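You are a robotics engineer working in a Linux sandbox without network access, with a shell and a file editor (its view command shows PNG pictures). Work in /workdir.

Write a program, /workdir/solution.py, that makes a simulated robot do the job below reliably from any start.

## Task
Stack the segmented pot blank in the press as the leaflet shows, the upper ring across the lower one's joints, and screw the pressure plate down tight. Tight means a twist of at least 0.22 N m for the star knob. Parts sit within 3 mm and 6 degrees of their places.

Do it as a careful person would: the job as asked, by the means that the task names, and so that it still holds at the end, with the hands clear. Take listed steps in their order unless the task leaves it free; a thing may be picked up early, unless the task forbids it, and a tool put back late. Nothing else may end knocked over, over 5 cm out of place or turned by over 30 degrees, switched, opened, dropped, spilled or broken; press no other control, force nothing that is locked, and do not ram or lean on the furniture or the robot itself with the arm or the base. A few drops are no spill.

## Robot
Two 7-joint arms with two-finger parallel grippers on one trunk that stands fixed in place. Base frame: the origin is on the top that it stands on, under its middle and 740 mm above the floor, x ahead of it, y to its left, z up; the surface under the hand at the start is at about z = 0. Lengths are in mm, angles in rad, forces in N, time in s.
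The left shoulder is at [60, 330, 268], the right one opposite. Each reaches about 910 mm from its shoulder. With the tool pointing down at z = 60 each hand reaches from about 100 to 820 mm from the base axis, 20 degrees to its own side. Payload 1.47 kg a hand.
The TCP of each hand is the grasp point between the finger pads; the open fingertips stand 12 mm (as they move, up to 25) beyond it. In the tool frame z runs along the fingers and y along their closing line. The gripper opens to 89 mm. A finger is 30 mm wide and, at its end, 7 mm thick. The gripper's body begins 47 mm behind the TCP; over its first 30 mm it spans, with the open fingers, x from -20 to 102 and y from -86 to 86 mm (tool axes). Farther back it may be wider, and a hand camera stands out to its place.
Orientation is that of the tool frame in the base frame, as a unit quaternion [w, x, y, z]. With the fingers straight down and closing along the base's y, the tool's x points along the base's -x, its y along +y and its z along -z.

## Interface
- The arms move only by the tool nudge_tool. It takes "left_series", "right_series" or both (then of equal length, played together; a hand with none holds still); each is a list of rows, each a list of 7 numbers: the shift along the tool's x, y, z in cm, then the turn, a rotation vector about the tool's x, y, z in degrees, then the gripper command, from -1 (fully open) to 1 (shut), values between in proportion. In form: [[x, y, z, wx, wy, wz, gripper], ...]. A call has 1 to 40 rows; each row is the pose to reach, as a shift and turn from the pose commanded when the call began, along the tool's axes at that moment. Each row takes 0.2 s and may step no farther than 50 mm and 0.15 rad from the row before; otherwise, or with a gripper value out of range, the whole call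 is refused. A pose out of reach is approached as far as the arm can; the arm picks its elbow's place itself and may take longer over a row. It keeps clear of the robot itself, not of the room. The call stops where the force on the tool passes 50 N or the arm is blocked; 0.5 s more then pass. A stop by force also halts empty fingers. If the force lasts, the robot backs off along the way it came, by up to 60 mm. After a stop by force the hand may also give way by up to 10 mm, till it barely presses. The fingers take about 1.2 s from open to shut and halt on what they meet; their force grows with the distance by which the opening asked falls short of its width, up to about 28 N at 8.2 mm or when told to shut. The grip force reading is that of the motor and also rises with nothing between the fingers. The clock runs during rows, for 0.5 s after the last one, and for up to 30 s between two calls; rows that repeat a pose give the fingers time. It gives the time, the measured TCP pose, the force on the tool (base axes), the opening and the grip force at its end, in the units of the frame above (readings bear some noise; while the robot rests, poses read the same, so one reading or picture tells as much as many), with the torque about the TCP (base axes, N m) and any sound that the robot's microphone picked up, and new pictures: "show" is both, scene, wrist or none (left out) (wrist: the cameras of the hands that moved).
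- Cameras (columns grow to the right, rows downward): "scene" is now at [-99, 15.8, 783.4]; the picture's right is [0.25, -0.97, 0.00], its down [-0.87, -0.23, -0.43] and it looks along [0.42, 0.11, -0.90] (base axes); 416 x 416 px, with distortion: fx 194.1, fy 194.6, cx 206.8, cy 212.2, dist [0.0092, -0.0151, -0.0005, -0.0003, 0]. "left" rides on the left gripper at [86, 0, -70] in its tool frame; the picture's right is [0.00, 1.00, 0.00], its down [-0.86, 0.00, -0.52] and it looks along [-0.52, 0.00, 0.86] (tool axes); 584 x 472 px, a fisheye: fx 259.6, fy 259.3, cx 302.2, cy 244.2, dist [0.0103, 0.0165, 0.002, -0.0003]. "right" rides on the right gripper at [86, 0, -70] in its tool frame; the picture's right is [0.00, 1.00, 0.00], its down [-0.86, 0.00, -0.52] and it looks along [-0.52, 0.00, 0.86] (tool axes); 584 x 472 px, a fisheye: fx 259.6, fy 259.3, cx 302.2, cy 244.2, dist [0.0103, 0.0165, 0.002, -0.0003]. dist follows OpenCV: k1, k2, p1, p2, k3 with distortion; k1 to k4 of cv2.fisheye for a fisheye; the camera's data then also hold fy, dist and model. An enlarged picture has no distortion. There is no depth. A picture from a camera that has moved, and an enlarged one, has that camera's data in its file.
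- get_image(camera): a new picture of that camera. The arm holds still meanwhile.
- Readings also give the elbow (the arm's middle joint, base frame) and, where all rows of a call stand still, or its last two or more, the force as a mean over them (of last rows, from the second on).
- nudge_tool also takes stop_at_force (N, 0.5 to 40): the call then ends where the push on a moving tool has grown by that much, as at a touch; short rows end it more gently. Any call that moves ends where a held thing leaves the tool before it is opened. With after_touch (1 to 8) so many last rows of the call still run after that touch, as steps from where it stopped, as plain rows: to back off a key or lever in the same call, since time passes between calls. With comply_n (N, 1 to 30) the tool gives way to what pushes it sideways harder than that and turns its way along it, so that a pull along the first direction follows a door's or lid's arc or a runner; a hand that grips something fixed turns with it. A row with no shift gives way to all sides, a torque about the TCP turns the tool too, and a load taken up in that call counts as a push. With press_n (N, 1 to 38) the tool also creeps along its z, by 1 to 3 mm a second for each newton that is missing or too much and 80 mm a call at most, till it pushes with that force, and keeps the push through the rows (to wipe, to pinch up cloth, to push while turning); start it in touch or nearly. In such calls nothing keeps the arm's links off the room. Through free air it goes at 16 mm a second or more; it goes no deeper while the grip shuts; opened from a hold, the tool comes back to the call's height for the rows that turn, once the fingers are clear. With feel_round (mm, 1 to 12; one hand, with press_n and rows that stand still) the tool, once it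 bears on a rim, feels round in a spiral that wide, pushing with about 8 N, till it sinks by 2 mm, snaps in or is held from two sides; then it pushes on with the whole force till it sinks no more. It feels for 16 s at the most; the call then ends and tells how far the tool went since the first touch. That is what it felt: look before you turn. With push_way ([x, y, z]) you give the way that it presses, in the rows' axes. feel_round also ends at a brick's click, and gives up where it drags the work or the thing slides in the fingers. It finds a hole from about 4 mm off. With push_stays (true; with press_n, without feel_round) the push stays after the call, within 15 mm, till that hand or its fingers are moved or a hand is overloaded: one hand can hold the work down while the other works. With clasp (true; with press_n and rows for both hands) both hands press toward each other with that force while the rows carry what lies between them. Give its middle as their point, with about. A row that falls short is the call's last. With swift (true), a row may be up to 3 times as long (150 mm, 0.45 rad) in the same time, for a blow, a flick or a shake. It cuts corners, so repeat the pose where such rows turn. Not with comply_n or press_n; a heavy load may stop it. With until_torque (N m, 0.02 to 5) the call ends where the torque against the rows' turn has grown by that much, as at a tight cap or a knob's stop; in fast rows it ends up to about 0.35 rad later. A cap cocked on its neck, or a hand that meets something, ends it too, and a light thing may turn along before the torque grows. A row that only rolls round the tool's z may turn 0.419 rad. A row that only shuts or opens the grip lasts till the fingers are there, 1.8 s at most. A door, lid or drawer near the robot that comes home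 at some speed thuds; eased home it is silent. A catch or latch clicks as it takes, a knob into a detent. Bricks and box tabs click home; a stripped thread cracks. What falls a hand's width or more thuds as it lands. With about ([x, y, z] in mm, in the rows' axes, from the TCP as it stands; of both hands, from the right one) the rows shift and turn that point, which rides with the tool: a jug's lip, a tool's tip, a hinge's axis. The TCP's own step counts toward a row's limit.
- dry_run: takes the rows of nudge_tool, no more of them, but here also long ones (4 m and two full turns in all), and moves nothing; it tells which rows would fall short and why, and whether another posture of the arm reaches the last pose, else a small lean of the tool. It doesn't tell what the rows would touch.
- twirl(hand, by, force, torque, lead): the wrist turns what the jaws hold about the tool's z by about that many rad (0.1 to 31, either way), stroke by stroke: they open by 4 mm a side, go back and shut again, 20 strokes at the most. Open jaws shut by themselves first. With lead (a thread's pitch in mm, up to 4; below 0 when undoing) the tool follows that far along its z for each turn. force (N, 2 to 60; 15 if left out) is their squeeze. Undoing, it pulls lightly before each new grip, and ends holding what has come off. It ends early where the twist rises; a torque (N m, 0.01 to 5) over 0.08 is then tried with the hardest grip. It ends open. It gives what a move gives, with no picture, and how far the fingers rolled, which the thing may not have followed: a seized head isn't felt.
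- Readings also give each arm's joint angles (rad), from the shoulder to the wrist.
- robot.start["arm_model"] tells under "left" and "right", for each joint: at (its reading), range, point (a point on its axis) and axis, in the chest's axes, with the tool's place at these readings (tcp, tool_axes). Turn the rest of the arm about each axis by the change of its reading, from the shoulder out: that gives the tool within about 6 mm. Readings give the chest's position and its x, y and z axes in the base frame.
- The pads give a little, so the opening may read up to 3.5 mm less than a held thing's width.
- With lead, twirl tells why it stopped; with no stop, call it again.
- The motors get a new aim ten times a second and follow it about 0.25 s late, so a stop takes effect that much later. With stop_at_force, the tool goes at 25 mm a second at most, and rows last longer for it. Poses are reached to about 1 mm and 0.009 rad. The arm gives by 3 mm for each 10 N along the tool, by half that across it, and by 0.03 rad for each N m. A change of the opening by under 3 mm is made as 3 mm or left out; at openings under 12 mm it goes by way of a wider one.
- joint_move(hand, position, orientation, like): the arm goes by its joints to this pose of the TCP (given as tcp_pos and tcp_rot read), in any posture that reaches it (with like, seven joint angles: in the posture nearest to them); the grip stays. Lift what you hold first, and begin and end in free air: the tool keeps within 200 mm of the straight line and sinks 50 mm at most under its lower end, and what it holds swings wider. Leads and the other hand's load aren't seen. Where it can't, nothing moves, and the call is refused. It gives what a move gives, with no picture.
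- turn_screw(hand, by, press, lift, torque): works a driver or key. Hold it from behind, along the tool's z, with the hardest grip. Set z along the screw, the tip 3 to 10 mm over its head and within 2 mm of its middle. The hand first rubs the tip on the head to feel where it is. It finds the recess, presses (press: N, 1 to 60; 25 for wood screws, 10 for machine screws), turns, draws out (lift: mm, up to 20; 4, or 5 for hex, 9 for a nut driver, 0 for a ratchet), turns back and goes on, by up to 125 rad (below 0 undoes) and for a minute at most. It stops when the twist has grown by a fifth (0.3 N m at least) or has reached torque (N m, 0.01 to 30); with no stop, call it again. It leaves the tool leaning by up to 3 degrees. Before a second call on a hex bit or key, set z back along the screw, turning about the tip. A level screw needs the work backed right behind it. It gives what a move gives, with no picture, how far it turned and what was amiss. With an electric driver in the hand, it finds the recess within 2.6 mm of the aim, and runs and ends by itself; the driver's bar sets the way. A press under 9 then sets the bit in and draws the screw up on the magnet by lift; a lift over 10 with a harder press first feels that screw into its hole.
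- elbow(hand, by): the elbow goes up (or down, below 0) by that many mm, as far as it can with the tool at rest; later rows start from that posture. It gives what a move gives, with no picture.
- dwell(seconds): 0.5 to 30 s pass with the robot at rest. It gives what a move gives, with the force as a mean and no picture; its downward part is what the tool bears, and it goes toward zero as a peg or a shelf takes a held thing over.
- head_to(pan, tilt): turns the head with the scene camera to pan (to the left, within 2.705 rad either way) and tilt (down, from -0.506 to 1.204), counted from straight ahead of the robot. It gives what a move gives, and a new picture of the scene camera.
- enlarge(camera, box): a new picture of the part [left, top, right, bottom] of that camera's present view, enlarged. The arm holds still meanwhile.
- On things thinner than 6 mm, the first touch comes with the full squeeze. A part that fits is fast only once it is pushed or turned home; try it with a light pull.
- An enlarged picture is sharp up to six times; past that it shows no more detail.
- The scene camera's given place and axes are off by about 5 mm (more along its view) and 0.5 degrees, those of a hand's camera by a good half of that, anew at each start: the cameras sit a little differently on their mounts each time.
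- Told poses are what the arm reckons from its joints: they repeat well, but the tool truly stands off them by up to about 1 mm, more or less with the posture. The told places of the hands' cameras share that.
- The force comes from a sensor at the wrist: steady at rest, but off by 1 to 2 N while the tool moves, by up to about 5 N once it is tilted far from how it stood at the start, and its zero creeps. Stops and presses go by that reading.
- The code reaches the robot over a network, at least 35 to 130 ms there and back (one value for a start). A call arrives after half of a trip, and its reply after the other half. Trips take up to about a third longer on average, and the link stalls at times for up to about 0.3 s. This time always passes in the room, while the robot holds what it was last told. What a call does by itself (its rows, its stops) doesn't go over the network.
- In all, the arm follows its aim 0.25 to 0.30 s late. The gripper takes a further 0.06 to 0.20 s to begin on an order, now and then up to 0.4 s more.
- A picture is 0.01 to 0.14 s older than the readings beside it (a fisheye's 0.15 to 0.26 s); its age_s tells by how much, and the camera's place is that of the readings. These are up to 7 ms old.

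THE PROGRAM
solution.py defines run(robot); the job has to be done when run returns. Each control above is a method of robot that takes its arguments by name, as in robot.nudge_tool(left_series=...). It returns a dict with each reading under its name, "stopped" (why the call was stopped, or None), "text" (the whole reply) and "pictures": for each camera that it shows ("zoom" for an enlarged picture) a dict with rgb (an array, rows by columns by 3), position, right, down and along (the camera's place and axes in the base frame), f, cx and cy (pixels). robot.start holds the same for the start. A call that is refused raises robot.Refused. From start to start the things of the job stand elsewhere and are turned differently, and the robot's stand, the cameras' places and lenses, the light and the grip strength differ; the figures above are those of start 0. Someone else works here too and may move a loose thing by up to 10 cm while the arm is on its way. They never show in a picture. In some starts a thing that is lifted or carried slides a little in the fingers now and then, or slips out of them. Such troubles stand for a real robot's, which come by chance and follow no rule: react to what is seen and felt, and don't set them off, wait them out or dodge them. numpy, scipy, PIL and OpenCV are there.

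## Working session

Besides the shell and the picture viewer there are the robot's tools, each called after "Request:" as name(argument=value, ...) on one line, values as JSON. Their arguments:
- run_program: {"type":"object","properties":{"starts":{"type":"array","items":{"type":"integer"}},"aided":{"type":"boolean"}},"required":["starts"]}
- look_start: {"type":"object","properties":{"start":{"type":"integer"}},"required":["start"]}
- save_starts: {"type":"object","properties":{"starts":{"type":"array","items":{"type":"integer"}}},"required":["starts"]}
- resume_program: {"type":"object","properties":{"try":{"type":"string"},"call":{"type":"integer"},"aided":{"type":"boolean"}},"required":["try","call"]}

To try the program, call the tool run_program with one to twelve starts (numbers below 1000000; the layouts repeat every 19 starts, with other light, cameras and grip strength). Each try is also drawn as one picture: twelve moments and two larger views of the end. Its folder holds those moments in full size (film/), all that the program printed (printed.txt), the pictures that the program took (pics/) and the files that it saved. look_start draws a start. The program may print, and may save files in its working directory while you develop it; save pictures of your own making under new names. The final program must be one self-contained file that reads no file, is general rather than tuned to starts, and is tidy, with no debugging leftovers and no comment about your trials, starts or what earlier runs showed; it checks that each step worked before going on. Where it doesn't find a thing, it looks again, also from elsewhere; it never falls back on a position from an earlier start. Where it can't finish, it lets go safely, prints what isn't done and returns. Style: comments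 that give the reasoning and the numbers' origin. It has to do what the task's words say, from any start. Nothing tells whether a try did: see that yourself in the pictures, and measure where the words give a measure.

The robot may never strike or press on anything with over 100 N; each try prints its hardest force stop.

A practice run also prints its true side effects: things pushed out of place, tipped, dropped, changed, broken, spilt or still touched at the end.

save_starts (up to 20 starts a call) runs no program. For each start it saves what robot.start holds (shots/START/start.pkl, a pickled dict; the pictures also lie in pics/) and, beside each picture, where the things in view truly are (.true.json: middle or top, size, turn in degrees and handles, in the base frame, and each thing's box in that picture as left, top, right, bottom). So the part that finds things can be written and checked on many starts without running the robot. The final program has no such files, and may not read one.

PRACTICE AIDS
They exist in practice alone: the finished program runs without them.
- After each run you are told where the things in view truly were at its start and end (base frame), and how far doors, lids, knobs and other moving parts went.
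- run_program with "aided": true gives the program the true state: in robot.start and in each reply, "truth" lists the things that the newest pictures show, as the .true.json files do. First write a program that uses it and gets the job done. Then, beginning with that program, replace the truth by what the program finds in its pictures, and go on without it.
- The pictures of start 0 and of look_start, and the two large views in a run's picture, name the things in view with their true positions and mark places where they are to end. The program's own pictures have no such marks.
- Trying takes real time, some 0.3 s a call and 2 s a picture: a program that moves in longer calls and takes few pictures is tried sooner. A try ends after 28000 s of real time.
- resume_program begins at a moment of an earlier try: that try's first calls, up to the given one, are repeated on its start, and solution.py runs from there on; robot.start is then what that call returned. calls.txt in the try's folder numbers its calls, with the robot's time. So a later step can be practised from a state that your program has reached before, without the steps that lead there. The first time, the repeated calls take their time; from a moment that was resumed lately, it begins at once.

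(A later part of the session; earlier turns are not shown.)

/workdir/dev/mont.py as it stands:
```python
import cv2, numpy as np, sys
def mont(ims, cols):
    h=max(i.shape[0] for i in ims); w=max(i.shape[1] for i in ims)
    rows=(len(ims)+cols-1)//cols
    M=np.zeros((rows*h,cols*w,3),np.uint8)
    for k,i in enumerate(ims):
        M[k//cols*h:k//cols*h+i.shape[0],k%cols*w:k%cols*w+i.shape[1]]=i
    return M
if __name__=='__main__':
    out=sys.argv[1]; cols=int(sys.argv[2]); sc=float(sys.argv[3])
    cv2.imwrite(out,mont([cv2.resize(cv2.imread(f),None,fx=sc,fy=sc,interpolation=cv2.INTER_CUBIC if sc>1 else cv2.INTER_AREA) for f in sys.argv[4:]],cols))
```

Request:
run_program(starts=[60,61,62,63,64,65,66,67,68,69,70,71])

```text
start 60: the program ran to its end; ended at 1514 s after 829 calls; force stops 0; side effects: none; picture: runs/033_start60/film.png
truly, at the start (base frame, mm): walnut segment middle [146.0, 537.0, 11.0], turned -54.0 degrees; walnut segment middle [169.0, -235.0, 11.0], turned 35.0 degrees; maple segment middle [464.0, 286.0, 11.0], turned 75.0 degrees; maple segment middle [301.0, 16.0, 11.0], turned -48.0 degrees; padauk segment middle [127.0, 120.0, 11.0], turned -177.0 degrees; padauk segment middle [405.0, 618.0, 11.0], turned -155.0 degrees; walnut segment middle [191.0, -69.0, 11.0], turned -19.0 degrees; walnut segment middle [383.0, -24.0, 11.0], turned 45.0 degrees; maple segment middle [425.0, 404.0, 11.0], turned 78.0 degrees; maple segment middle [181.0, 55.0, 11.0], turned -144.0 degrees; padauk segment middle [181.0, 393.0, 11.0], turned 35.0 degrees; padauk segment middle [169.0, 267.0, 11.0], turned -168.0 degrees; pressure plate middle [418.0, -227.0, 16.0], turned -70.0 degrees; star knob middle [303.0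, 456.0, 12.0], turned -53.0 degrees; leaflet middle [621.0, 212.0, 133.0], turned -92.0 degrees
truly, at the end (base frame, mm): walnut segment middle [307.0, 164.0, 51.0], turned -60.0 degrees; walnut segment middle [395.0, 216.0, 51.0], turned 120.0 degrees; maple segment middle [351.0, 140.0, 51.0], turned 0.0 degrees; maple segment middle [325.0, 147.0, 29.0], turned -30.0 degrees; padauk segment middle [376.0, 147.0, 29.0], turned 30.0 degrees; padauk segment middle [325.0, 234.0, 29.0], turned -150.0 degrees; walnut segment middle [300.0, 191.0, 29.0], turned -90.0 degrees; walnut segment middle [400.0, 190.0, 29.0], turned 90.0 degrees; maple segment middle [351.0, 241.0, 51.0], turned -180.0 degrees; maple segment middle [375.0, 234.0, 29.0], turned 150.0 degrees; padauk segment middle [305.0, 214.0, 51.0], turned -120.0 degrees; pressure plate middle [418.0, -227.0, 16.0], turned -70.0 degrees; star knob middle [303.0, 456.0, 12.0], turned -53.0 degrees; drilled spike block middle [410.0, 900.0, 14.0], turned -90.0 degrees
At the first padauk segment of the upper ring: the padauk slipped out of the fingers.
At the second padauk segment of the upper ring: no padauk is to be found.
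At the second padauk segment of the upper ring: no padauk is to be found.
At the second padauk segment of the upper ring: no padauk is to be found.
At the second padauk segment of the upper ring: no padauk is to be found.
At the second padauk segment of the upper ring: no padauk is to be found.
At the second padauk segment of the upper ring: no padauk is to be found.
Giving up: the second padauk segment of the upper ring has had its 16 tries.
Not done: second padauk segment of the upper ring, pressure plate, star knob, screwing the knob tight.

start 61: the program ran to its end; ended at 873 s after 499 calls; force stops 0; side effects: none; picture: runs/033_start61/film.png
truly, at the start (base frame, mm): walnut segment middle [522.0, 453.0, 11.0], turned -128.0 degrees; walnut segment middle [200.0, -13.0, 11.0], turned 22.0 degrees; maple segment middle [121.0, 417.0, 11.0], turned 158.0 degrees; maple segment middle [174.0, -135.0, 11.0], turned 75.0 degrees; padauk segment middle [151.0, 87.0, 11.0], turned 21.0 degrees; padauk segment middle [367.0, 302.0, 11.0], turned -100.0 degrees; walnut segment middle [276.0, -217.0, 11.0], turned -16.0 degrees; walnut segment middle [449.0, -169.0, 11.0], turned -146.0 degrees; maple segment middle [280.0, 408.0, 11.0], turned 153.0 degrees; maple segment middle [388.0, -82.0, 11.0], turned -28.0 degrees; padauk segment middle [484.0, 201.0, 11.0], turned -80.0 degrees; padauk segment middle [200.0, 191.0, 11.0], turned 74.0 degrees; pressure plate middle [340.0, -369.0, 16.0], turned -72.0 degrees; star knob middle [400.0, 460.0, 12.0], turned -157.0 degrees; leaflet middle [625.0, 74.0, 133.0], turned -88.0 degrees
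truly, at the end (base frame, mm): walnut segment middle [400.0, 90.0, 29.0], turned 90.0 degrees; walnut segment middle [395.0, 115.0, 51.0], turned 120.0 degrees; maple segment middle [350.0, 39.0, 51.0], turned 0.0 degrees; maple segment middle [375.0, 133.0, 29.0], turned 150.0 degrees; padauk segment middle [306.0, 116.0, 51.0], turned -120.0 degrees; padauk segment middle [325.0, 133.0, 29.0], turned -150.0 degrees; walnut segment middle [300.0, 90.0, 29.0], turned -90.0 degrees; walnut segment middle [306.0, 64.0, 51.0], turned -60.0 degrees; maple segment middle [351.0, 142.0, 51.0], turned -180.0 degrees; maple segment middle [324.0, 47.0, 29.0], turned -30.0 degrees; padauk segment middle [394.0, 64.0, 51.0], turned 60.0 degrees; padauk segment middle [375.0, 47.0, 29.0], turned 30.0 degrees; pressure plate middle [350.0, 91.0, 78.0], turned -76.0 degrees; star knob middle [350.0, 90.0, 106.0], turned 94.0 degrees; cork guard middle [275.0, 735.0, 12.0], turned 90.0 degrees; cork guard middle [275.0, 790.0, 12.0], turned 90.0 degrees
At the first maple segment of the upper ring: the maple slipped out of the fingers.
The blank is stacked and the knob is tight.

start 62: the program ran to its end; ended at 793 s after 435 calls; force stops 0; side effects: none; picture: runs/033_start62/film.png
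truly, at the start (base frame, mm): walnut segment middle [200.0, 358.0, 11.0], turned 149.0 degrees; walnut segment middle [129.0, -160.0, 11.0], turned 132.0 degrees; maple segment middle [273.0, 533.0, 11.0], turned -142.0 degrees; maple segment middle [193.0, -75.0, 11.0], turned 165.0 degrees; padauk segment middle [293.0, -38.0, 11.0], turned -71.0 degrees; padauk segment middle [444.0, 386.0, 11.0], turned -139.0 degrees; walnut segment middle [395.0, -87.0, 11.0], turned 82.0 degrees; walnut segment middle [458.0, 19.0, 11.0], turned -42.0 degrees; maple segment middle [437.0, 630.0, 11.0], turned 92.0 degrees; maple segment middle [200.0, 198.0, 11.0], turned 81.0 degrees; padauk segment middle [425.0, 498.0, 11.0], turned -167.0 degrees; padauk segment middle [280.0, 466.0, 11.0], turned 177.0 degrees; pressure plate middle [382.0, -220.0, 16.0], turned 94.0 degrees; star knob middle [340.0, 384.0, 12.0], turned 82.0 degrees; leaflet middle [624.0, 190.0, 133.0], turned -90.0 degrees
truly, at the end (base frame, mm): walnut segment middle [306.0, 165.0, 51.0], turned -60.0 degrees; walnut segment middle [400.0, 190.0, 29.0], turned 90.0 degrees; maple segment middle [375.0, 234.0, 29.0], turned 150.0 degrees; maple segment middle [324.0, 148.0, 29.0], turned -30.0 degrees; padauk segment middle [306.0, 216.0, 51.0], turned -120.0 degrees; padauk segment middle [375.0, 146.0, 29.0], turned 30.0 degrees; walnut segment middle [300.0, 191.0, 29.0], turned -91.0 degrees; walnut segment middle [394.0, 215.0, 51.0], turned 120.0 degrees; maple segment middle [350.0, 241.0, 51.0], turned 180.0 degrees; maple segment middle [349.0, 140.0, 51.0], turned 0.0 degrees; padauk segment middle [325.0, 234.0, 29.0], turned -150.0 degrees; padauk segment middle [394.0, 164.0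, 51.0], turned 60.0 degrees; pressure plate middle [350.0, 190.0, 78.0], turned 8.0 degrees; star knob middle [350.0, 190.0, 106.0], turned -133.0 degrees; cork guard middle [275.0, 835.0, 12.0], turned 90.0 degrees; steel spike middle [410.0, 840.0, 52.0], turned 90.0 degrees
At the second padauk segment of the lower ring: the fingers missed the padauk.
The blank is stacked and the knob is tight.

start 63: the program ran to its end; ended at 816 s after 451 calls; force stops 0; side effects: none; picture: runs/033_start63/film.png
truly, at the start (base frame, mm): walnut segment middle [466.0, -78.0, 11.0], turned 83.0 degrees; walnut segment middle [155.0, -96.0, 11.0], turned 59.0 degrees; maple segment middle [376.0, 178.0, 11.0], turned -6.0 degrees; maple segment middle [422.0, -223.0, 11.0], turned -6.0 degrees; padauk segment middle [365.0, -313.0, 11.0], turned 155.0 degrees; padauk segment middle [366.0, -130.0, 11.0], turned -45.0 degrees; walnut segment middle [195.0, -14.0, 11.0], turned -154.0 degrees; walnut segment middle [64.0, -162.0, 11.0], turned 90.0 degrees; maple segment middle [281.0, 429.0, 11.0], turned -21.0 degrees; maple segment middle [289.0, -214.0, 11.0], turned -119.0 degrees; padauk segment middle [149.0, 69.0, 11.0], turned -21.0 degrees; padauk segment middle [557.0, 271.0, 11.0], turned -95.0 degrees; pressure plate middle [271.0, -455.0, 16.0], turned -121.0 degrees; star knob middle [301.0, 241.0, 12.0], turned 12.0 degrees; leaflet middle [628.0, -35.0, 133.0], turned -91.0 degrees
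truly, at the end (base frame, mm): walnut segment middle [306.0, -34.0, 51.0], turned -61.0 degrees; walnut segment middle [401.0, -10.0, 29.0], turned 90.0 degrees; maple segment middle [375.0, 33.0, 29.0], turned 150.0 degrees; maple segment middle [351.0, 41.0, 51.0], turned -180.0 degrees; padauk segment middle [326.0, 34.0, 29.0], turned -150.0 degrees; padauk segment middle [395.0, -35.0, 51.0], turned 60.0 degrees; walnut segment middle [300.0, -9.0, 29.0], turned -90.0 degrees; walnut segment middle [394.0, 16.0, 51.0], turned 120.0 degrees; maple segment middle [350.0, -61.0, 51.0], turned 0.0 degrees; maple segment middle [325.0, -53.0, 29.0], turned -30.0 degrees; padauk segment middle [375.0, -53.0, 29.0], turned 30.0 degrees; padauk segment middle [306.0, 16.0, 51.0], turned -120.0 degrees; pressure plate middle [351.0, -9.0, 78.0], turned -72.0 degrees; star knob middle [350.0, -10.0, 106.0], turned -179.0 degrees; drilled spike block middle [410.0, 700.0, 14.0], turned -90.0 degrees
The blank is stacked and the knob is tight.

start 64: the program ran to its end; ended at 784 s after 454 calls; force stops 0; side effects: none; picture: runs/033_start64/film.png
truly, at the start (base frame, mm): walnut segment middle [308.0, 428.0, 11.0], turned 87.0 degrees; walnut segment middle [441.0, -5.0, 11.0], turned -53.0 degrees; maple segment middle [487.0, 562.0, 11.0], turned 35.0 degrees; maple segment middle [302.0, 20.0, 11.0], turned 45.0 degrees; padauk segment middle [471.0, 232.0, 11.0], turned 133.0 degrees; padauk segment middle [196.0, 81.0, 11.0], turned 56.0 degrees; walnut segment middle [305.0, -70.0, 11.0], turned 119.0 degrees; walnut segment middle [72.0, 85.0, 11.0], turned 56.0 degrees; maple segment middle [300.0, 586.0, 11.0], turned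 66.0 degrees; maple segment middle [340.0, -272.0, 11.0], turned 92.0 degrees; padauk segment middle [149.0, 173.0, 11.0], turned 122.0 degrees; padauk segment middle [373.0, 378.0, 11.0], turned 84.0 degrees; pressure plate middle [539.0, -146.0, 16.0], turned 71.0 degrees; star knob middle [512.0, 443.0, 12.0], turned -29.0 degrees; leaflet middle [617.0, 173.0, 133.0], turned -90.0 degrees
truly, at the end (base frame, mm): walnut segment middle [394.0, 216.0, 51.0], turned 120.0 degrees; walnut segment middle [300.0, 191.0, 29.0], turned -90.0 degrees; maple segment middle [325.0, 147.0, 29.0], turned -30.0 degrees; maple segment middle [350.0, 139.0, 51.0], turned 0.0 degrees; padauk segment middle [394.0, 165.0, 51.0], turned 60.0 degrees; padauk segment middle [325.0, 234.0, 29.0], turned -150.0 degrees; walnut segment middle [400.0, 190.0, 29.0], turned 90.0 degrees; walnut segment middle [306.0, 164.0, 51.0], turned -60.0 degrees; maple segment middle [375.0, 234.0, 29.0], turned 150.0 degrees; maple segment middle [349.0, 241.0, 51.0], turned 180.0 degrees; padauk segment middle [306.0, 215.0, 51.0], turned -120.0 degrees; padauk segment middle [376.0, 147.0, 29.0], turned 30.0 degrees; pressure plate middle [350.0, 190.0, 78.0], turned 12.0 degrees; star knob middle [350.0, 190.0, 106.0], turned 108.0 degrees; cork guard middle [275.0, 835.0, 12.0], turned 90.0 degrees; steel spike middle [410.0, 840.0, 52.0], turned 90.0 degrees
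At the second padauk segment of the upper ring: the padauk lies otherwise than it seemed to.
The blank is stacked and the knob is tight.

start 65: the program ran to its end; ended at 826 s after 485 calls; force stops 0; side effects: none; picture: runs/033_start65/film.png
truly, at the start (base frame, mm): walnut segment middle [478.0, 433.0, 11.0], turned -73.0 degrees; walnut segment middle [519.0, -170.0, 11.0], turned 126.0 degrees; maple segment middle [208.0, 172.0, 11.0], turned -145.0 degrees; maple segment middle [190.0, -19.0, 11.0], turned -136.0 degrees; padauk segment middle [347.0, -79.0, 11.0], turned 81.0 degrees; padauk segment middle [393.0, 435.0, 11.0], turned 25.0 degrees; walnut segment middle [206.0, -181.0, 11.0], turned -149.0 degrees; walnut segment middle [420.0, -270.0, 11.0], turned -25.0 degrees; maple segment middle [292.0, 284.0, 11.0], turned 54.0 degrees; maple segment middle [436.0, -103.0, 11.0], turned -76.0 degrees; padauk segment middle [180.0, 295.0, 11.0], turned -75.0 degrees; padauk segment middle [433.0, 253.0, 11.0], turned 18.0 degrees; pressure plate middle [279.0, -344.0, 16.0], turned -151.0 degrees; star knob middle [279.0, 446.0, 12.0], turned -25.0 degrees; leaflet middle [613.0, 161.0, 133.0], turned -92.0 degrees
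truly, at the end (base frame, mm): walnut segment middle [300.0, 90.0, 29.0], turned -89.0 degrees; walnut segment middle [306.0, 64.0, 51.0], turned -60.0 degrees; maple segment middle [351.0, 140.0, 51.0], turned -180.0 degrees; maple segment middle [325.0, 46.0, 29.0], turned -30.0 degrees; padauk segment middle [376.0, 47.0, 29.0], turned 30.0 degrees; padauk segment middle [326.0, 133.0, 29.0], turned -150.0 degrees; walnut segment middle [395.0, 114.0, 51.0], turned 120.0 degrees; walnut segment middle [400.0, 90.0, 29.0], turned 90.0 degrees; maple segment middle [350.0, 39.0, 51.0], turned 0.0 degrees; maple segment middle [375.0, 133.0, 29.0], turned 149.0 degrees; padauk segment middle [393.0, 64.0, 51.0], turned 60.0 degrees; padauk segment middle [306.0, 115.0, 51.0], turned -120.0 degrees; pressure plate middle [350.0, 90.0, 78.0], turned -10.0 degrees; star knob middle [350.0, 90.0, 106.0], turned 93.0 degrees; cork guard middle [275.0, 735.0, 12.0], turned 90.0 degrees; cork guard middle [275.0, 790.0, 12.0], turned 90.0 degrees
At the first maple segment of the upper ring: the fingers missed the maple.
At the second maple segment of the upper ring: the maple has shifted too far in the fingers.
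The blank is stacked and the knob is tight.

start 66: the program ran to its end; ended at 799 s after 451 calls; force stops 0; side effects: none; picture: runs/033_start66/film.png
truly, at the start (base frame, mm): walnut segment middle [476.0, 344.0, 11.0], turned 102.0 degrees; walnut segment middle [252.0, -25.0, 11.0], turned -5.0 degrees; maple segment middle [185.0, 304.0, 11.0], turned 126.0 degrees; maple segment middle [468.0, -214.0, 11.0], turned 62.0 degrees; padauk segment middle [305.0, 321.0, 11.0], turned 49.0 degrees; padauk segment middle [224.0, 406.0, 11.0], turned -15.0 degrees; walnut segment middle [139.0, 207.0, 11.0], turned 140.0 degrees; walnut segment middle [548.0, 2.0, 11.0], turned -175.0 degrees; maple segment middle [313.0, 474.0, 11.0], turned -20.0 degrees; maple segment middle [137.0, 40.0, 11.0], turned 92.0 degrees; padauk segment middle [303.0, 661.0, 11.0], turned 106.0 degrees; padauk segment middle [392.0, 390.0, 11.0], turned 89.0 degrees; pressure plate middle [266.0, -287.0, 16.0], turned 176.0 degrees; star knob middle [129.0, 575.0, 12.0], turned -93.0 degrees; leaflet middle [614.0, 278.0, 133.0], turned -88.0 degrees
truly, at the end (base frame, mm): walnut segment middle [395.0, 215.0, 51.0], turned 120.0 degrees; walnut segment middle [400.0, 190.0, 29.0], turned 90.0 degrees; maple segment middle [351.0, 139.0, 51.0], turned 0.0 degrees; maple segment middle [325.0, 147.0, 29.0], turned -30.0 degrees; padauk segment middle [324.0, 234.0, 29.0], turned -150.0 degrees; padauk segment middle [394.0, 165.0, 51.0], turned 60.0 degrees; walnut segment middle [300.0, 190.0, 29.0], turned -90.0 degrees; walnut segment middle [306.0, 165.0, 51.0], turned -60.0 degrees; maple segment middle [350.0, 241.0, 51.0], turned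 -180.0 degrees; maple segment middle [376.0, 233.0, 29.0], turned 150.0 degrees; padauk segment middle [306.0, 215.0, 51.0], turned -120.0 degrees; padauk segment middle [374.0, 147.0, 29.0], turned 30.0 degrees; pressure plate middle [351.0, 190.0, 78.0], turned 151.0 degrees; star knob middle [350.0, 190.0, 106.0], turned 168.0 degrees; cork guard middle [275.0, 835.0, 12.0], turned 90.0 degrees; steel spike middle [410.0, 840.0, 52.0], turned 90.0 degrees
At the second maple segment of the lower ring: the maple slipped out of the fingers.
The blank is stacked and the knob is tight.

start 67: the program ran to its end; ended at 861 s after 472 calls; force stops 0; side effects: none; picture: runs/033_start67/film.png
truly, at the start (base frame, mm): walnut segment middle [480.0, 137.0, 11.0], turned -86.0 degrees; walnut segment middle [421.0, -273.0, 11.0], turned -118.0 degrees; maple segment middle [126.0, 16.0, 11.0], turned 62.0 degrees; maple segment middle [486.0, -271.0, 11.0], turned 104.0 degrees; padauk segment middle [245.0, -188.0, 11.0], turned -144.0 degrees; padauk segment middle [351.0, 180.0, 11.0], turned -165.0 degrees; walnut segment middle [158.0, -111.0, 11.0], turned 48.0 degrees; walnut segment middle [461.0, -170.0, 11.0], turned 72.0 degrees; maple segment middle [381.0, 325.0, 11.0], turned -65.0 degrees; maple segment middle [252.0, -328.0, 11.0], turned 169.0 degrees; padauk segment middle [65.0, 201.0, 11.0], turned -129.0 degrees; padauk segment middle [294.0, 124.0, 11.0], turned -171.0 degrees; pressure plate middle [415.0, -415.0, 16.0], turned -157.0 degrees; star knob middle [143.0, 398.0, 12.0], turned 105.0 degrees; leaflet middle [628.0, 15.0, 133.0], turned -93.0 degrees
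truly, at the end (base frame, mm): walnut segment middle [394.0, 15.0, 51.0], turned 120.0 degrees; walnut segment middle [306.0, -35.0, 51.0], turned -60.0 degrees; maple segment middle [350.0, 40.0, 51.0], turned 180.0 degrees; maple segment middle [325.0, -54.0, 29.0], turned -30.0 degrees; padauk segment middle [326.0, 34.0, 29.0], turned -150.0 degrees; padauk segment middle [375.0, -53.0, 29.0], turned 30.0 degrees; walnut segment middle [400.0, -10.0, 29.0], turned 90.0 degrees; walnut segment middle [300.0, -10.0, 29.0], turned -90.0 degrees; maple segment middle [376.0, 33.0, 29.0], turned 150.0 degrees; maple segment middle [351.0, -61.0, 51.0], turned 0.0 degrees; padauk segment middle [306.0, 16.0, 51.0], turned -120.0 degrees; padauk segment middle [394.0, -36.0, 51.0], turned 60.0 degrees; pressure plate middle [349.0, -10.0, 78.0], turned 11.0 degrees; star knob middle [350.0, -10.0, 106.0], turned -8.0 degrees; drilled spike block middle [410.0, 700.0, 14.0], turned -90.0 degrees
At the first walnut segment of the lower ring: the fingers missed the walnut.
At the first walnut segment of the lower ring: the walnut is not where it was.
The blank is stacked and the knob is tight.

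start 68: the program ran to its end; ended at 913 s after 515 calls; force stops 0; side effects: none; picture: runs/033_start68/film.png
truly, at the start (base frame, mm): walnut segment middle [210.0, 103.0, 11.0], turned 99.0 degrees; walnut segment middle [330.0, -280.0, 11.0], turned -81.0 degrees; maple segment middle [504.0, 250.0, 11.0], turned 135.0 degrees; maple segment middle [19.0, -221.0, 11.0], turned -109.0 degrees; padauk segment middle [159.0, -248.0, 11.0], turned -105.0 degrees; padauk segment middle [474.0, 55.0, 11.0], turned -96.0 degrees; walnut segment middle [206.0, 15.0, 11.0], turned -94.0 degrees; walnut segment middle [466.0, -280.0, 11.0], turned -121.0 degrees; maple segment middle [162.0, 192.0, 11.0], turned 88.0 degrees; maple segment middle [319.0, -450.0, 11.0], turned 22.0 degrees; padauk segment middle [330.0, 159.0, 11.0], turned 150.0 degrees; padauk segment middle [336.0, 28.0, 11.0], turned 5.0 degrees; pressure plate middle [299.0, -617.0, 16.0], turned -97.0 degrees; star knob middle [329.0, 282.0, 12.0], turned -169.0 degrees; leaflet middle [629.0, -184.0, 133.0], turned -89.0 degrees
truly, at the end (base frame, mm): walnut segment middle [400.0, -110.0, 29.0], turned 90.0 degrees; walnut segment middle [306.0, -135.0, 51.0], turned -60.0 degrees; maple segment middle [375.0, -66.0, 29.0], turned 150.0 degrees; maple segment middle [350.0, -161.0, 51.0], turned 0.0 degrees; padauk segment middle [306.0, -85.0, 51.0], turned -120.0 degrees; padauk segment middle [325.0, -67.0, 29.0], turned -150.0 degrees; walnut segment middle [300.0, -110.0, 29.0], turned -90.0 degrees; walnut segment middle [394.0, -85.0, 51.0], turned 120.0 degrees; maple segment middle [349.0, -59.0, 51.0], turned -180.0 degrees; maple segment middle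 [324.0, -153.0, 29.0], turned -30.0 degrees; padauk segment middle [374.0, -154.0, 29.0], turned 30.0 degrees; padauk segment middle [394.0, -136.0, 51.0], turned 60.0 degrees; pressure plate middle [350.0, -110.0, 78.0], turned 60.0 degrees; star knob middle [350.0, -110.0, 106.0], turned 51.0 degrees; steel spike middle [410.0, 620.0, 52.0], turned 90.0 degrees; cork guard middle [275.0, 535.0, 12.0], turned 90.0 degrees
At the first padauk segment of the upper ring: the padauk slipped out of the fingers.
The blank is stacked and the knob is tight.

start 69: the program ran to its end; ended at 771 s after 438 calls; force stops 0; side effects: none; picture: runs/033_start69/film.png
truly, at the start (base frame, mm): walnut segment middle [163.0, 263.0, 11.0], turned 10.0 degrees; walnut segment middle [434.0, -184.0, 11.0], turned -54.0 degrees; maple segment middle [214.0, 126.0, 11.0], turned -88.0 degrees; maple segment middle [276.0, -340.0, 11.0], turned -70.0 degrees; padauk segment middle [300.0, -239.0, 11.0], turned -7.0 degrees; padauk segment middle [421.0, 157.0, 11.0], turned 130.0 degrees; walnut segment middle [268.0, -147.0, 11.0], turned 119.0 degrees; walnut segment middle [190.0, -266.0, 11.0], turned 55.0 degrees; maple segment middle [311.0, 142.0, 11.0], turned 59.0 degrees; maple segment middle [135.0, 2.0, 11.0], turned -122.0 degrees; padauk segment middle [79.0, 114.0, 11.0], turned 33.0 degrees; padauk segment middle [293.0, 417.0, 11.0], turned -172.0 degrees; pressure plate middle [456.0, -439.0, 16.0], turned -109.0 degrees; star knob middle [372.0, 270.0, 12.0], turned 74.0 degrees; leaflet middle [621.0, -79.0, 133.0], turned -92.0 degrees
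truly, at the end (base frame, mm): walnut segment middle [307.0, -35.0, 51.0], turned -60.0 degrees; walnut segment middle [395.0, 16.0, 51.0], turned 120.0 degrees; maple segment middle [325.0, -54.0, 29.0], turned -30.0 degrees; maple segment middle [350.0, -61.0, 51.0], turned 0.0 degrees; padauk segment middle [307.0, 15.0, 51.0], turned -120.0 degrees; padauk segment middle [376.0, -53.0, 29.0], turned 30.0 degrees; walnut segment middle [400.0, -10.0, 29.0], turned 90.0 degrees; walnut segment middle [300.0, -10.0, 29.0], turned -90.0 degrees; maple segment middle [375.0, 33.0, 29.0], turned 150.0 degrees; maple segment middle [350.0, 41.0, 51.0], turned 180.0 degrees; padauk segment middle [394.0, -36.0, 51.0], turned 60.0 degrees; padauk segment middle [325.0, 33.0, 29.0], turned -150.0 degrees; pressure plate middle [350.0, -9.0, 78.0], turned 178.0 degrees; star knob middle [350.0, -10.0, 106.0], turned 5.0 degrees; drilled spike block middle [410.0, 700.0, 14.0], turned -90.0 degrees
At the first padauk segment of the upper ring: the padauk slipped out of the fingers.
The blank is stacked and the knob is tight.

start 70: the program ran to its end; ended at 806 s after 477 calls; force stops 0; side effects: none; picture: runs/033_start70/film.png
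truly, at the start (base frame, mm): walnut segment middle [220.0, 170.0, 11.0], turned -151.0 degrees; walnut segment middle [76.0, -196.0, 11.0], turned -149.0 degrees; maple segment middle [177.0, 398.0, 11.0], turned 67.0 degrees; maple segment middle [17.0, -105.0, 11.0], turned -115.0 degrees; padauk segment middle [352.0, -199.0, 11.0], turned 33.0 degrees; padauk segment middle [116.0, 189.0, 11.0], turned -122.0 degrees; walnut segment middle [144.0, -113.0, 11.0], turned -71.0 degrees; walnut segment middle [347.0, -115.0, 11.0], turned 67.0 degrees; maple segment middle [346.0, 301.0, 11.0], turned -178.0 degrees; maple segment middle [375.0, 217.0, 11.0], turned -104.0 degrees; padauk segment middle [437.0, 297.0, 11.0], turned 83.0 degrees; padauk segment middle [139.0, 10.0, 11.0], turned 8.0 degrees; pressure plate middle [270.0, -444.0, 16.0], turned -36.0 degrees; star knob middle [431.0, 515.0, 12.0], turned -123.0 degrees; leaflet middle [555.0, 2.0, 133.0], turned -90.0 degrees
truly, at the end (base frame, mm): walnut segment middle [345.0, 65.0, 51.0], turned 120.0 degrees; walnut segment middle [256.0, 15.0, 51.0], turned -60.0 degrees; maple segment middle [301.0, 91.0, 51.0], turned 180.0 degrees; maple segment middle [300.0, -10.0, 51.0], turned 0.0 degrees; padauk segment middle [275.0, 84.0, 29.0], turned -150.0 degrees; padauk segment middle [344.0, 15.0, 51.0], turned 60.0 degrees; walnut segment middle [350.0, 40.0, 29.0], turned 90.0 degrees; walnut segment middle [250.0, 40.0, 29.0], turned -90.0 degrees; maple segment middle [326.0, 84.0, 29.0], turned 150.0 degrees; maple segment middle [275.0, -4.0, 29.0], turned -30.0 degrees; padauk segment middle [325.0, -3.0, 29.0], turned 30.0 degrees; padauk segment middle [258.0, 67.0, 51.0],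 turned -120.0 degrees; pressure plate middle [300.0, 41.0, 78.0], turned 21.0 degrees; star knob middle [300.0, 40.0, 106.0], turned 23.0 degrees; steel spike middle [360.0, 690.0, 52.0], turned 90.0 degrees; drilled spike block middle [360.0, 750.0, 14.0], turned -90.0 degrees
At the second maple segment of the lower ring: the fingers missed the maple.
At the second maple segment of the lower ring: the maple is not where it was.
At the second padauk segment of the upper ring: the padauk slipped out of the fingers.
The blank is stacked and the knob is tight.

start 71: the program ran to its end; ended at 894 s after 515 calls; force stops 0; side effects: none; picture: runs/033_start71/film.png
truly, at the start (base frame, mm): walnut segment middle [363.0, 400.0, 11.0], turned -105.0 degrees; walnut segment middle [193.0, -333.0, 11.0], turned -9.0 degrees; maple segment middle [441.0, 477.0, 11.0], turned -166.0 degrees; maple segment middle [383.0, -249.0, 11.0], turned 4.0 degrees; padauk segment middle [134.0, -225.0, 11.0], turned 64.0 degrees; padauk segment middle [170.0, 243.0, 11.0], turned -142.0 degrees; walnut segment middle [288.0, -231.0, 11.0], turned 53.0 degrees; walnut segment middle [238.0, -124.0, 11.0], turned -60.0 degrees; maple segment middle [242.0, 245.0, 11.0], turned -90.0 degrees; maple segment middle [118.0, 38.0, 11.0], turned 128.0 degrees; padauk segment middle [254.0, 335.0, 11.0], turned -164.0 degrees; padauk segment middle [337.0, 195.0, 11.0], turned -71.0 degrees; pressure plate middle [449.0, -390.0, 16.0], turned 119.0 degrees; star knob middle [32.0, 239.0, 12.0], turned 13.0 degrees; leaflet middle [543.0, 81.0, 133.0], turned -89.0 degrees
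truly, at the end (base frame, mm): walnut segment middle [257.0, 15.0, 51.0], turned -60.0 degrees; walnut segment middle [344.0, 66.0, 51.0], turned 120.0 degrees; maple segment middle [325.0, 83.0, 29.0], turned 150.0 degrees; maple segment middle [274.0, -3.0, 29.0], turned -30.0 degrees; padauk segment middle [324.0, -4.0, 29.0], turned 30.0 degrees; padauk segment middle [256.0, 65.0, 51.0], turned -120.0 degrees; walnut segment middle [350.0, 40.0, 29.0], turned 90.0 degrees; walnut segment middle [250.0, 41.0, 29.0], turned -90.0 degrees; maple segment middle [301.0, -11.0, 51.0], turned 0.0 degrees; maple segment middle [301.0, 90.0, 51.0], turned 180.0 degrees; padauk segment middle [345.0, 16.0, 51.0], turned 60.0 degrees; padauk segment middle [275.0, 84.0, 29.0], turned -150.0 degrees; pressure plate middle [300.0, 40.0, 78.0], turned 117.0 degrees; star knob middle [300.0, 40.0, 106.0], turned -49.0 degrees; cork guard middle [225.0, 740.0, 12.0], turned 90.0 degrees; cork guard middle [225.0, 685.0, 12.0], turned 90.0 degrees
At the first padauk segment of the lower ring: the fingers missed the padauk.
At the second padauk segment of the lower ring: the padauk is not where it was.
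At the second padauk segment of the upper ring: the right arm may not go down to the padauk.
At the star knob: the right arm finds no clear way.
The blank is stacked and the knob is tight.
```

```bash
cd /workdir; d=runs/033_start60; ls $d/pics | grep png | sed -n 38,80p | tr '\n' ' '; awk '$1>305 && $1<400' $d/calls.txt | cut -c1-40 | tr '\n' ';'
```

```text
271_left.png 285_left.png 294_left.png 300_left.png 309_left.png 319_left.png 323_left.png 340_left.png 343_left.png 354_left.png 366_left.png 372_left.png 387_left.png 392_left.png 399_right.png 402_right.png 407_left.png 410_left.png 416_right.png 421_right.png 425_left.png 428_left.png 433_right.png 437_right.png 443_left.png 446_zoom.png 449_zoom.png 453_zoom.png 456_zoom.png 459_zoom.png 462_zoom.png 469_right.png 478_right.png 488_right.png 494_right.png 500_left.png 503_left.png 507_right.png 511_right.png 517_left.png 521_left.png 525_right.png 529_right.png 306 444.8 s nudge_tool;307 445.8 s nudge_tool;308 447.2 s joint_move;309 448.7 s joint_move;310 451.1 s nudge_tool;311 452.2 s dwell;312 452.3 s get_image;313 453.1 s nudge_tool;314 455.1 s nudge_tool;315 456.7 s nudge_tool;316 457.5 s nudge_tool;317 458.3 s nudge_tool;318 459.1 s nudge_tool;319 460.5 s nudge_tool;320 461.6 s nudge_tool;321 462.8 s nudge_tool;322 463.8 s nudge_tool;323 464.8 s dwell;324 464.9 s get_image;325 466.8 s nudge_tool;326 469.2 s joint_move;327 471.5 s joint_move;328 472.6 s dwell;329 472.6 s get_image;330 473.1 s dry_run;331 475.3 s nudge_tool;332 476.1 s nudge_tool;333 476.9 s nudge_tool;334 477.7 s nudge_tool;335 479.3 s nudge_tool;336 480.7 s nudge_tool;337 481.7 s nudge_tool;338 483.5 s joint_move;339 484.8 s joint_move;340 486.8 s nudge_tool;341 487.9 s dwell;342 488.0 s get_image;343 490.0 s joint_move;344 491.9 s joint_move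;345 493.0 s dwell;346 493.1 s get_image;347 494.8 s nudge_tool;348 497.3 s joint_move;349 499.8 s joint_move;350 502.2 s joint_move;351 504.6 s joint_move;352 505.6 s dwell;353 505.7 s get_image;354 512.8 s joint_move;355 513.9 s dwell;356 514.0 s get_image;357 518.1 s joint_move;358 522.0 s joint_move;359 523.1 s dwell;360 523.2 s get_image;361 530.0 s joint_move;362 531.0 s dwell;363 531.1 s get_image;364 534.0 s joint_move;365 536.8 s joint_move;366 539.3 s joint_move;367 541.8 s joint_move;368 542.9 s dwell;369 543.0 s get_image;370 546.7 s joint_move;371 550.1 s joint_move;372 551.2 s dwell;373 551.3 s get_image;374 555.1 s joint_move;375 558.7 s joint_move;376 559.8 s dwell;377 559.8 s get_image;378 566.8 s joint_move;379 567.9 s dwell;380 567.9 s get_image;381 573.1 s joint_move;382 576.5 s joint_move;383 577.5 s dwell;384 577.6 s get_image;385 581.2 s joint_move;386 584.5 s joint_move;387 585.6 s dwell;388 585.7 s get_image;389 588.5 s joint_move;390 591.1 s joint_move;391 593.7 s joint_move;392 596.2 s joint_move;393 597.3 s dwell;394 597.4 s get_image;395 599.9 s joint_move;396 600.9 s dwell;397 601.0 s enlarge;398 604.0 s joint_move;399 605.0 s dwell;
```

View /workdir/runs/033_start60/film.png

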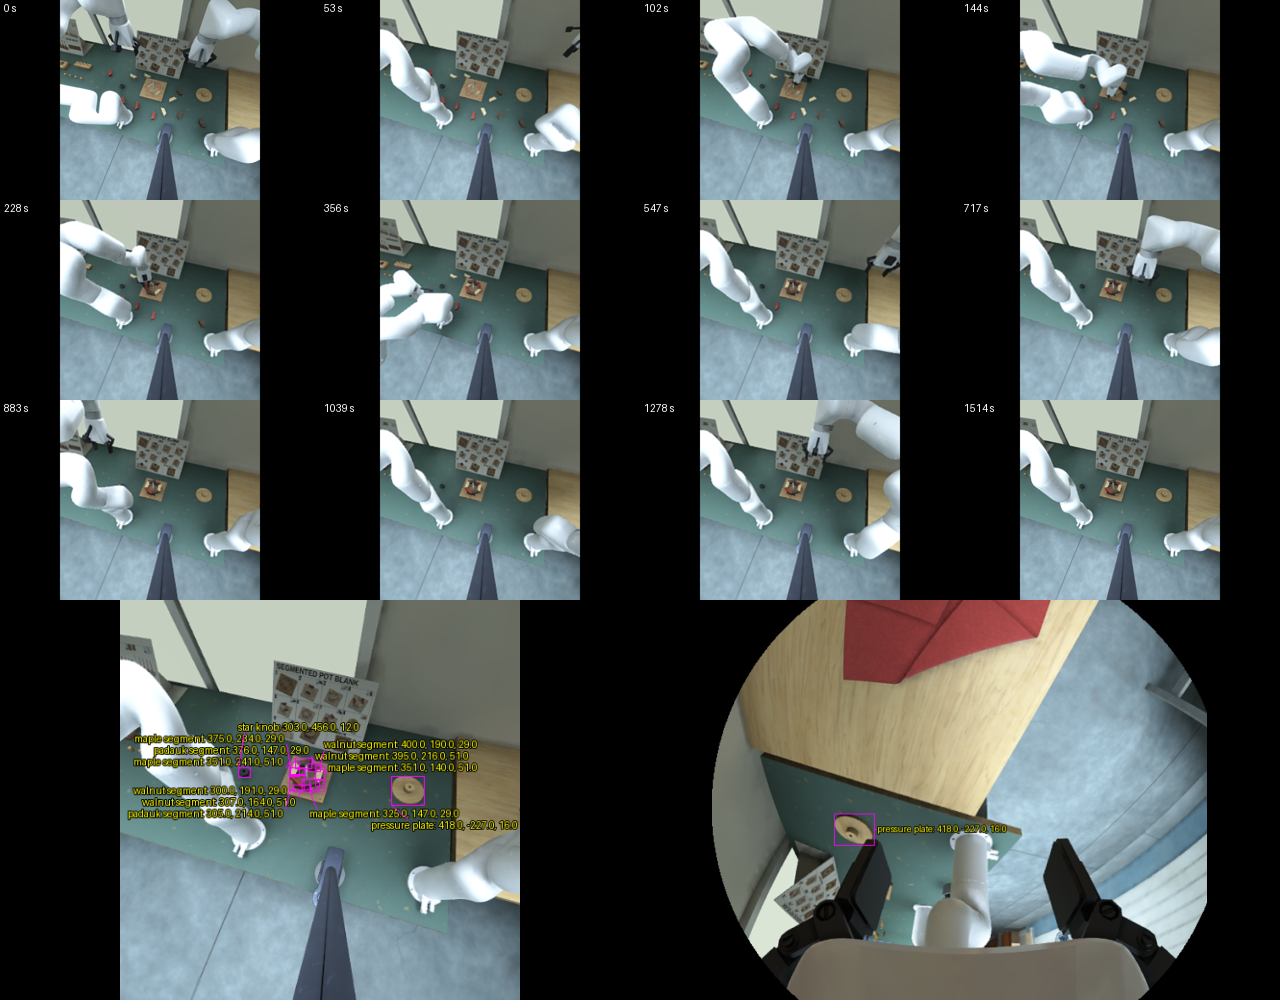

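```bash
cd /workdir; d=runs/033_start60/pics; python dev/mont.py dev/m.png 4 0.68 $d/372_left.png $d/387_left.png $d/392_left.png $d/399_right.png $d/407_left.png $d/410_left.png $d/425_left.png $d/428_left.png $d/443_left.png $d/456_zoom.png $d/459_zoom.png $d/462_zoom.png; for f in 372_left 387_left 456_zoom; do cut -c1-50 $d/$f.json; echo; done
```

```text
{"position": [250.8, 447.1, 168.4], "right": [0.58

{"position": [421.4, 359.3, 360.5], "right": [-0.2

{"position": [436.3, 269.2, 275.5], "right": [-0.9
```

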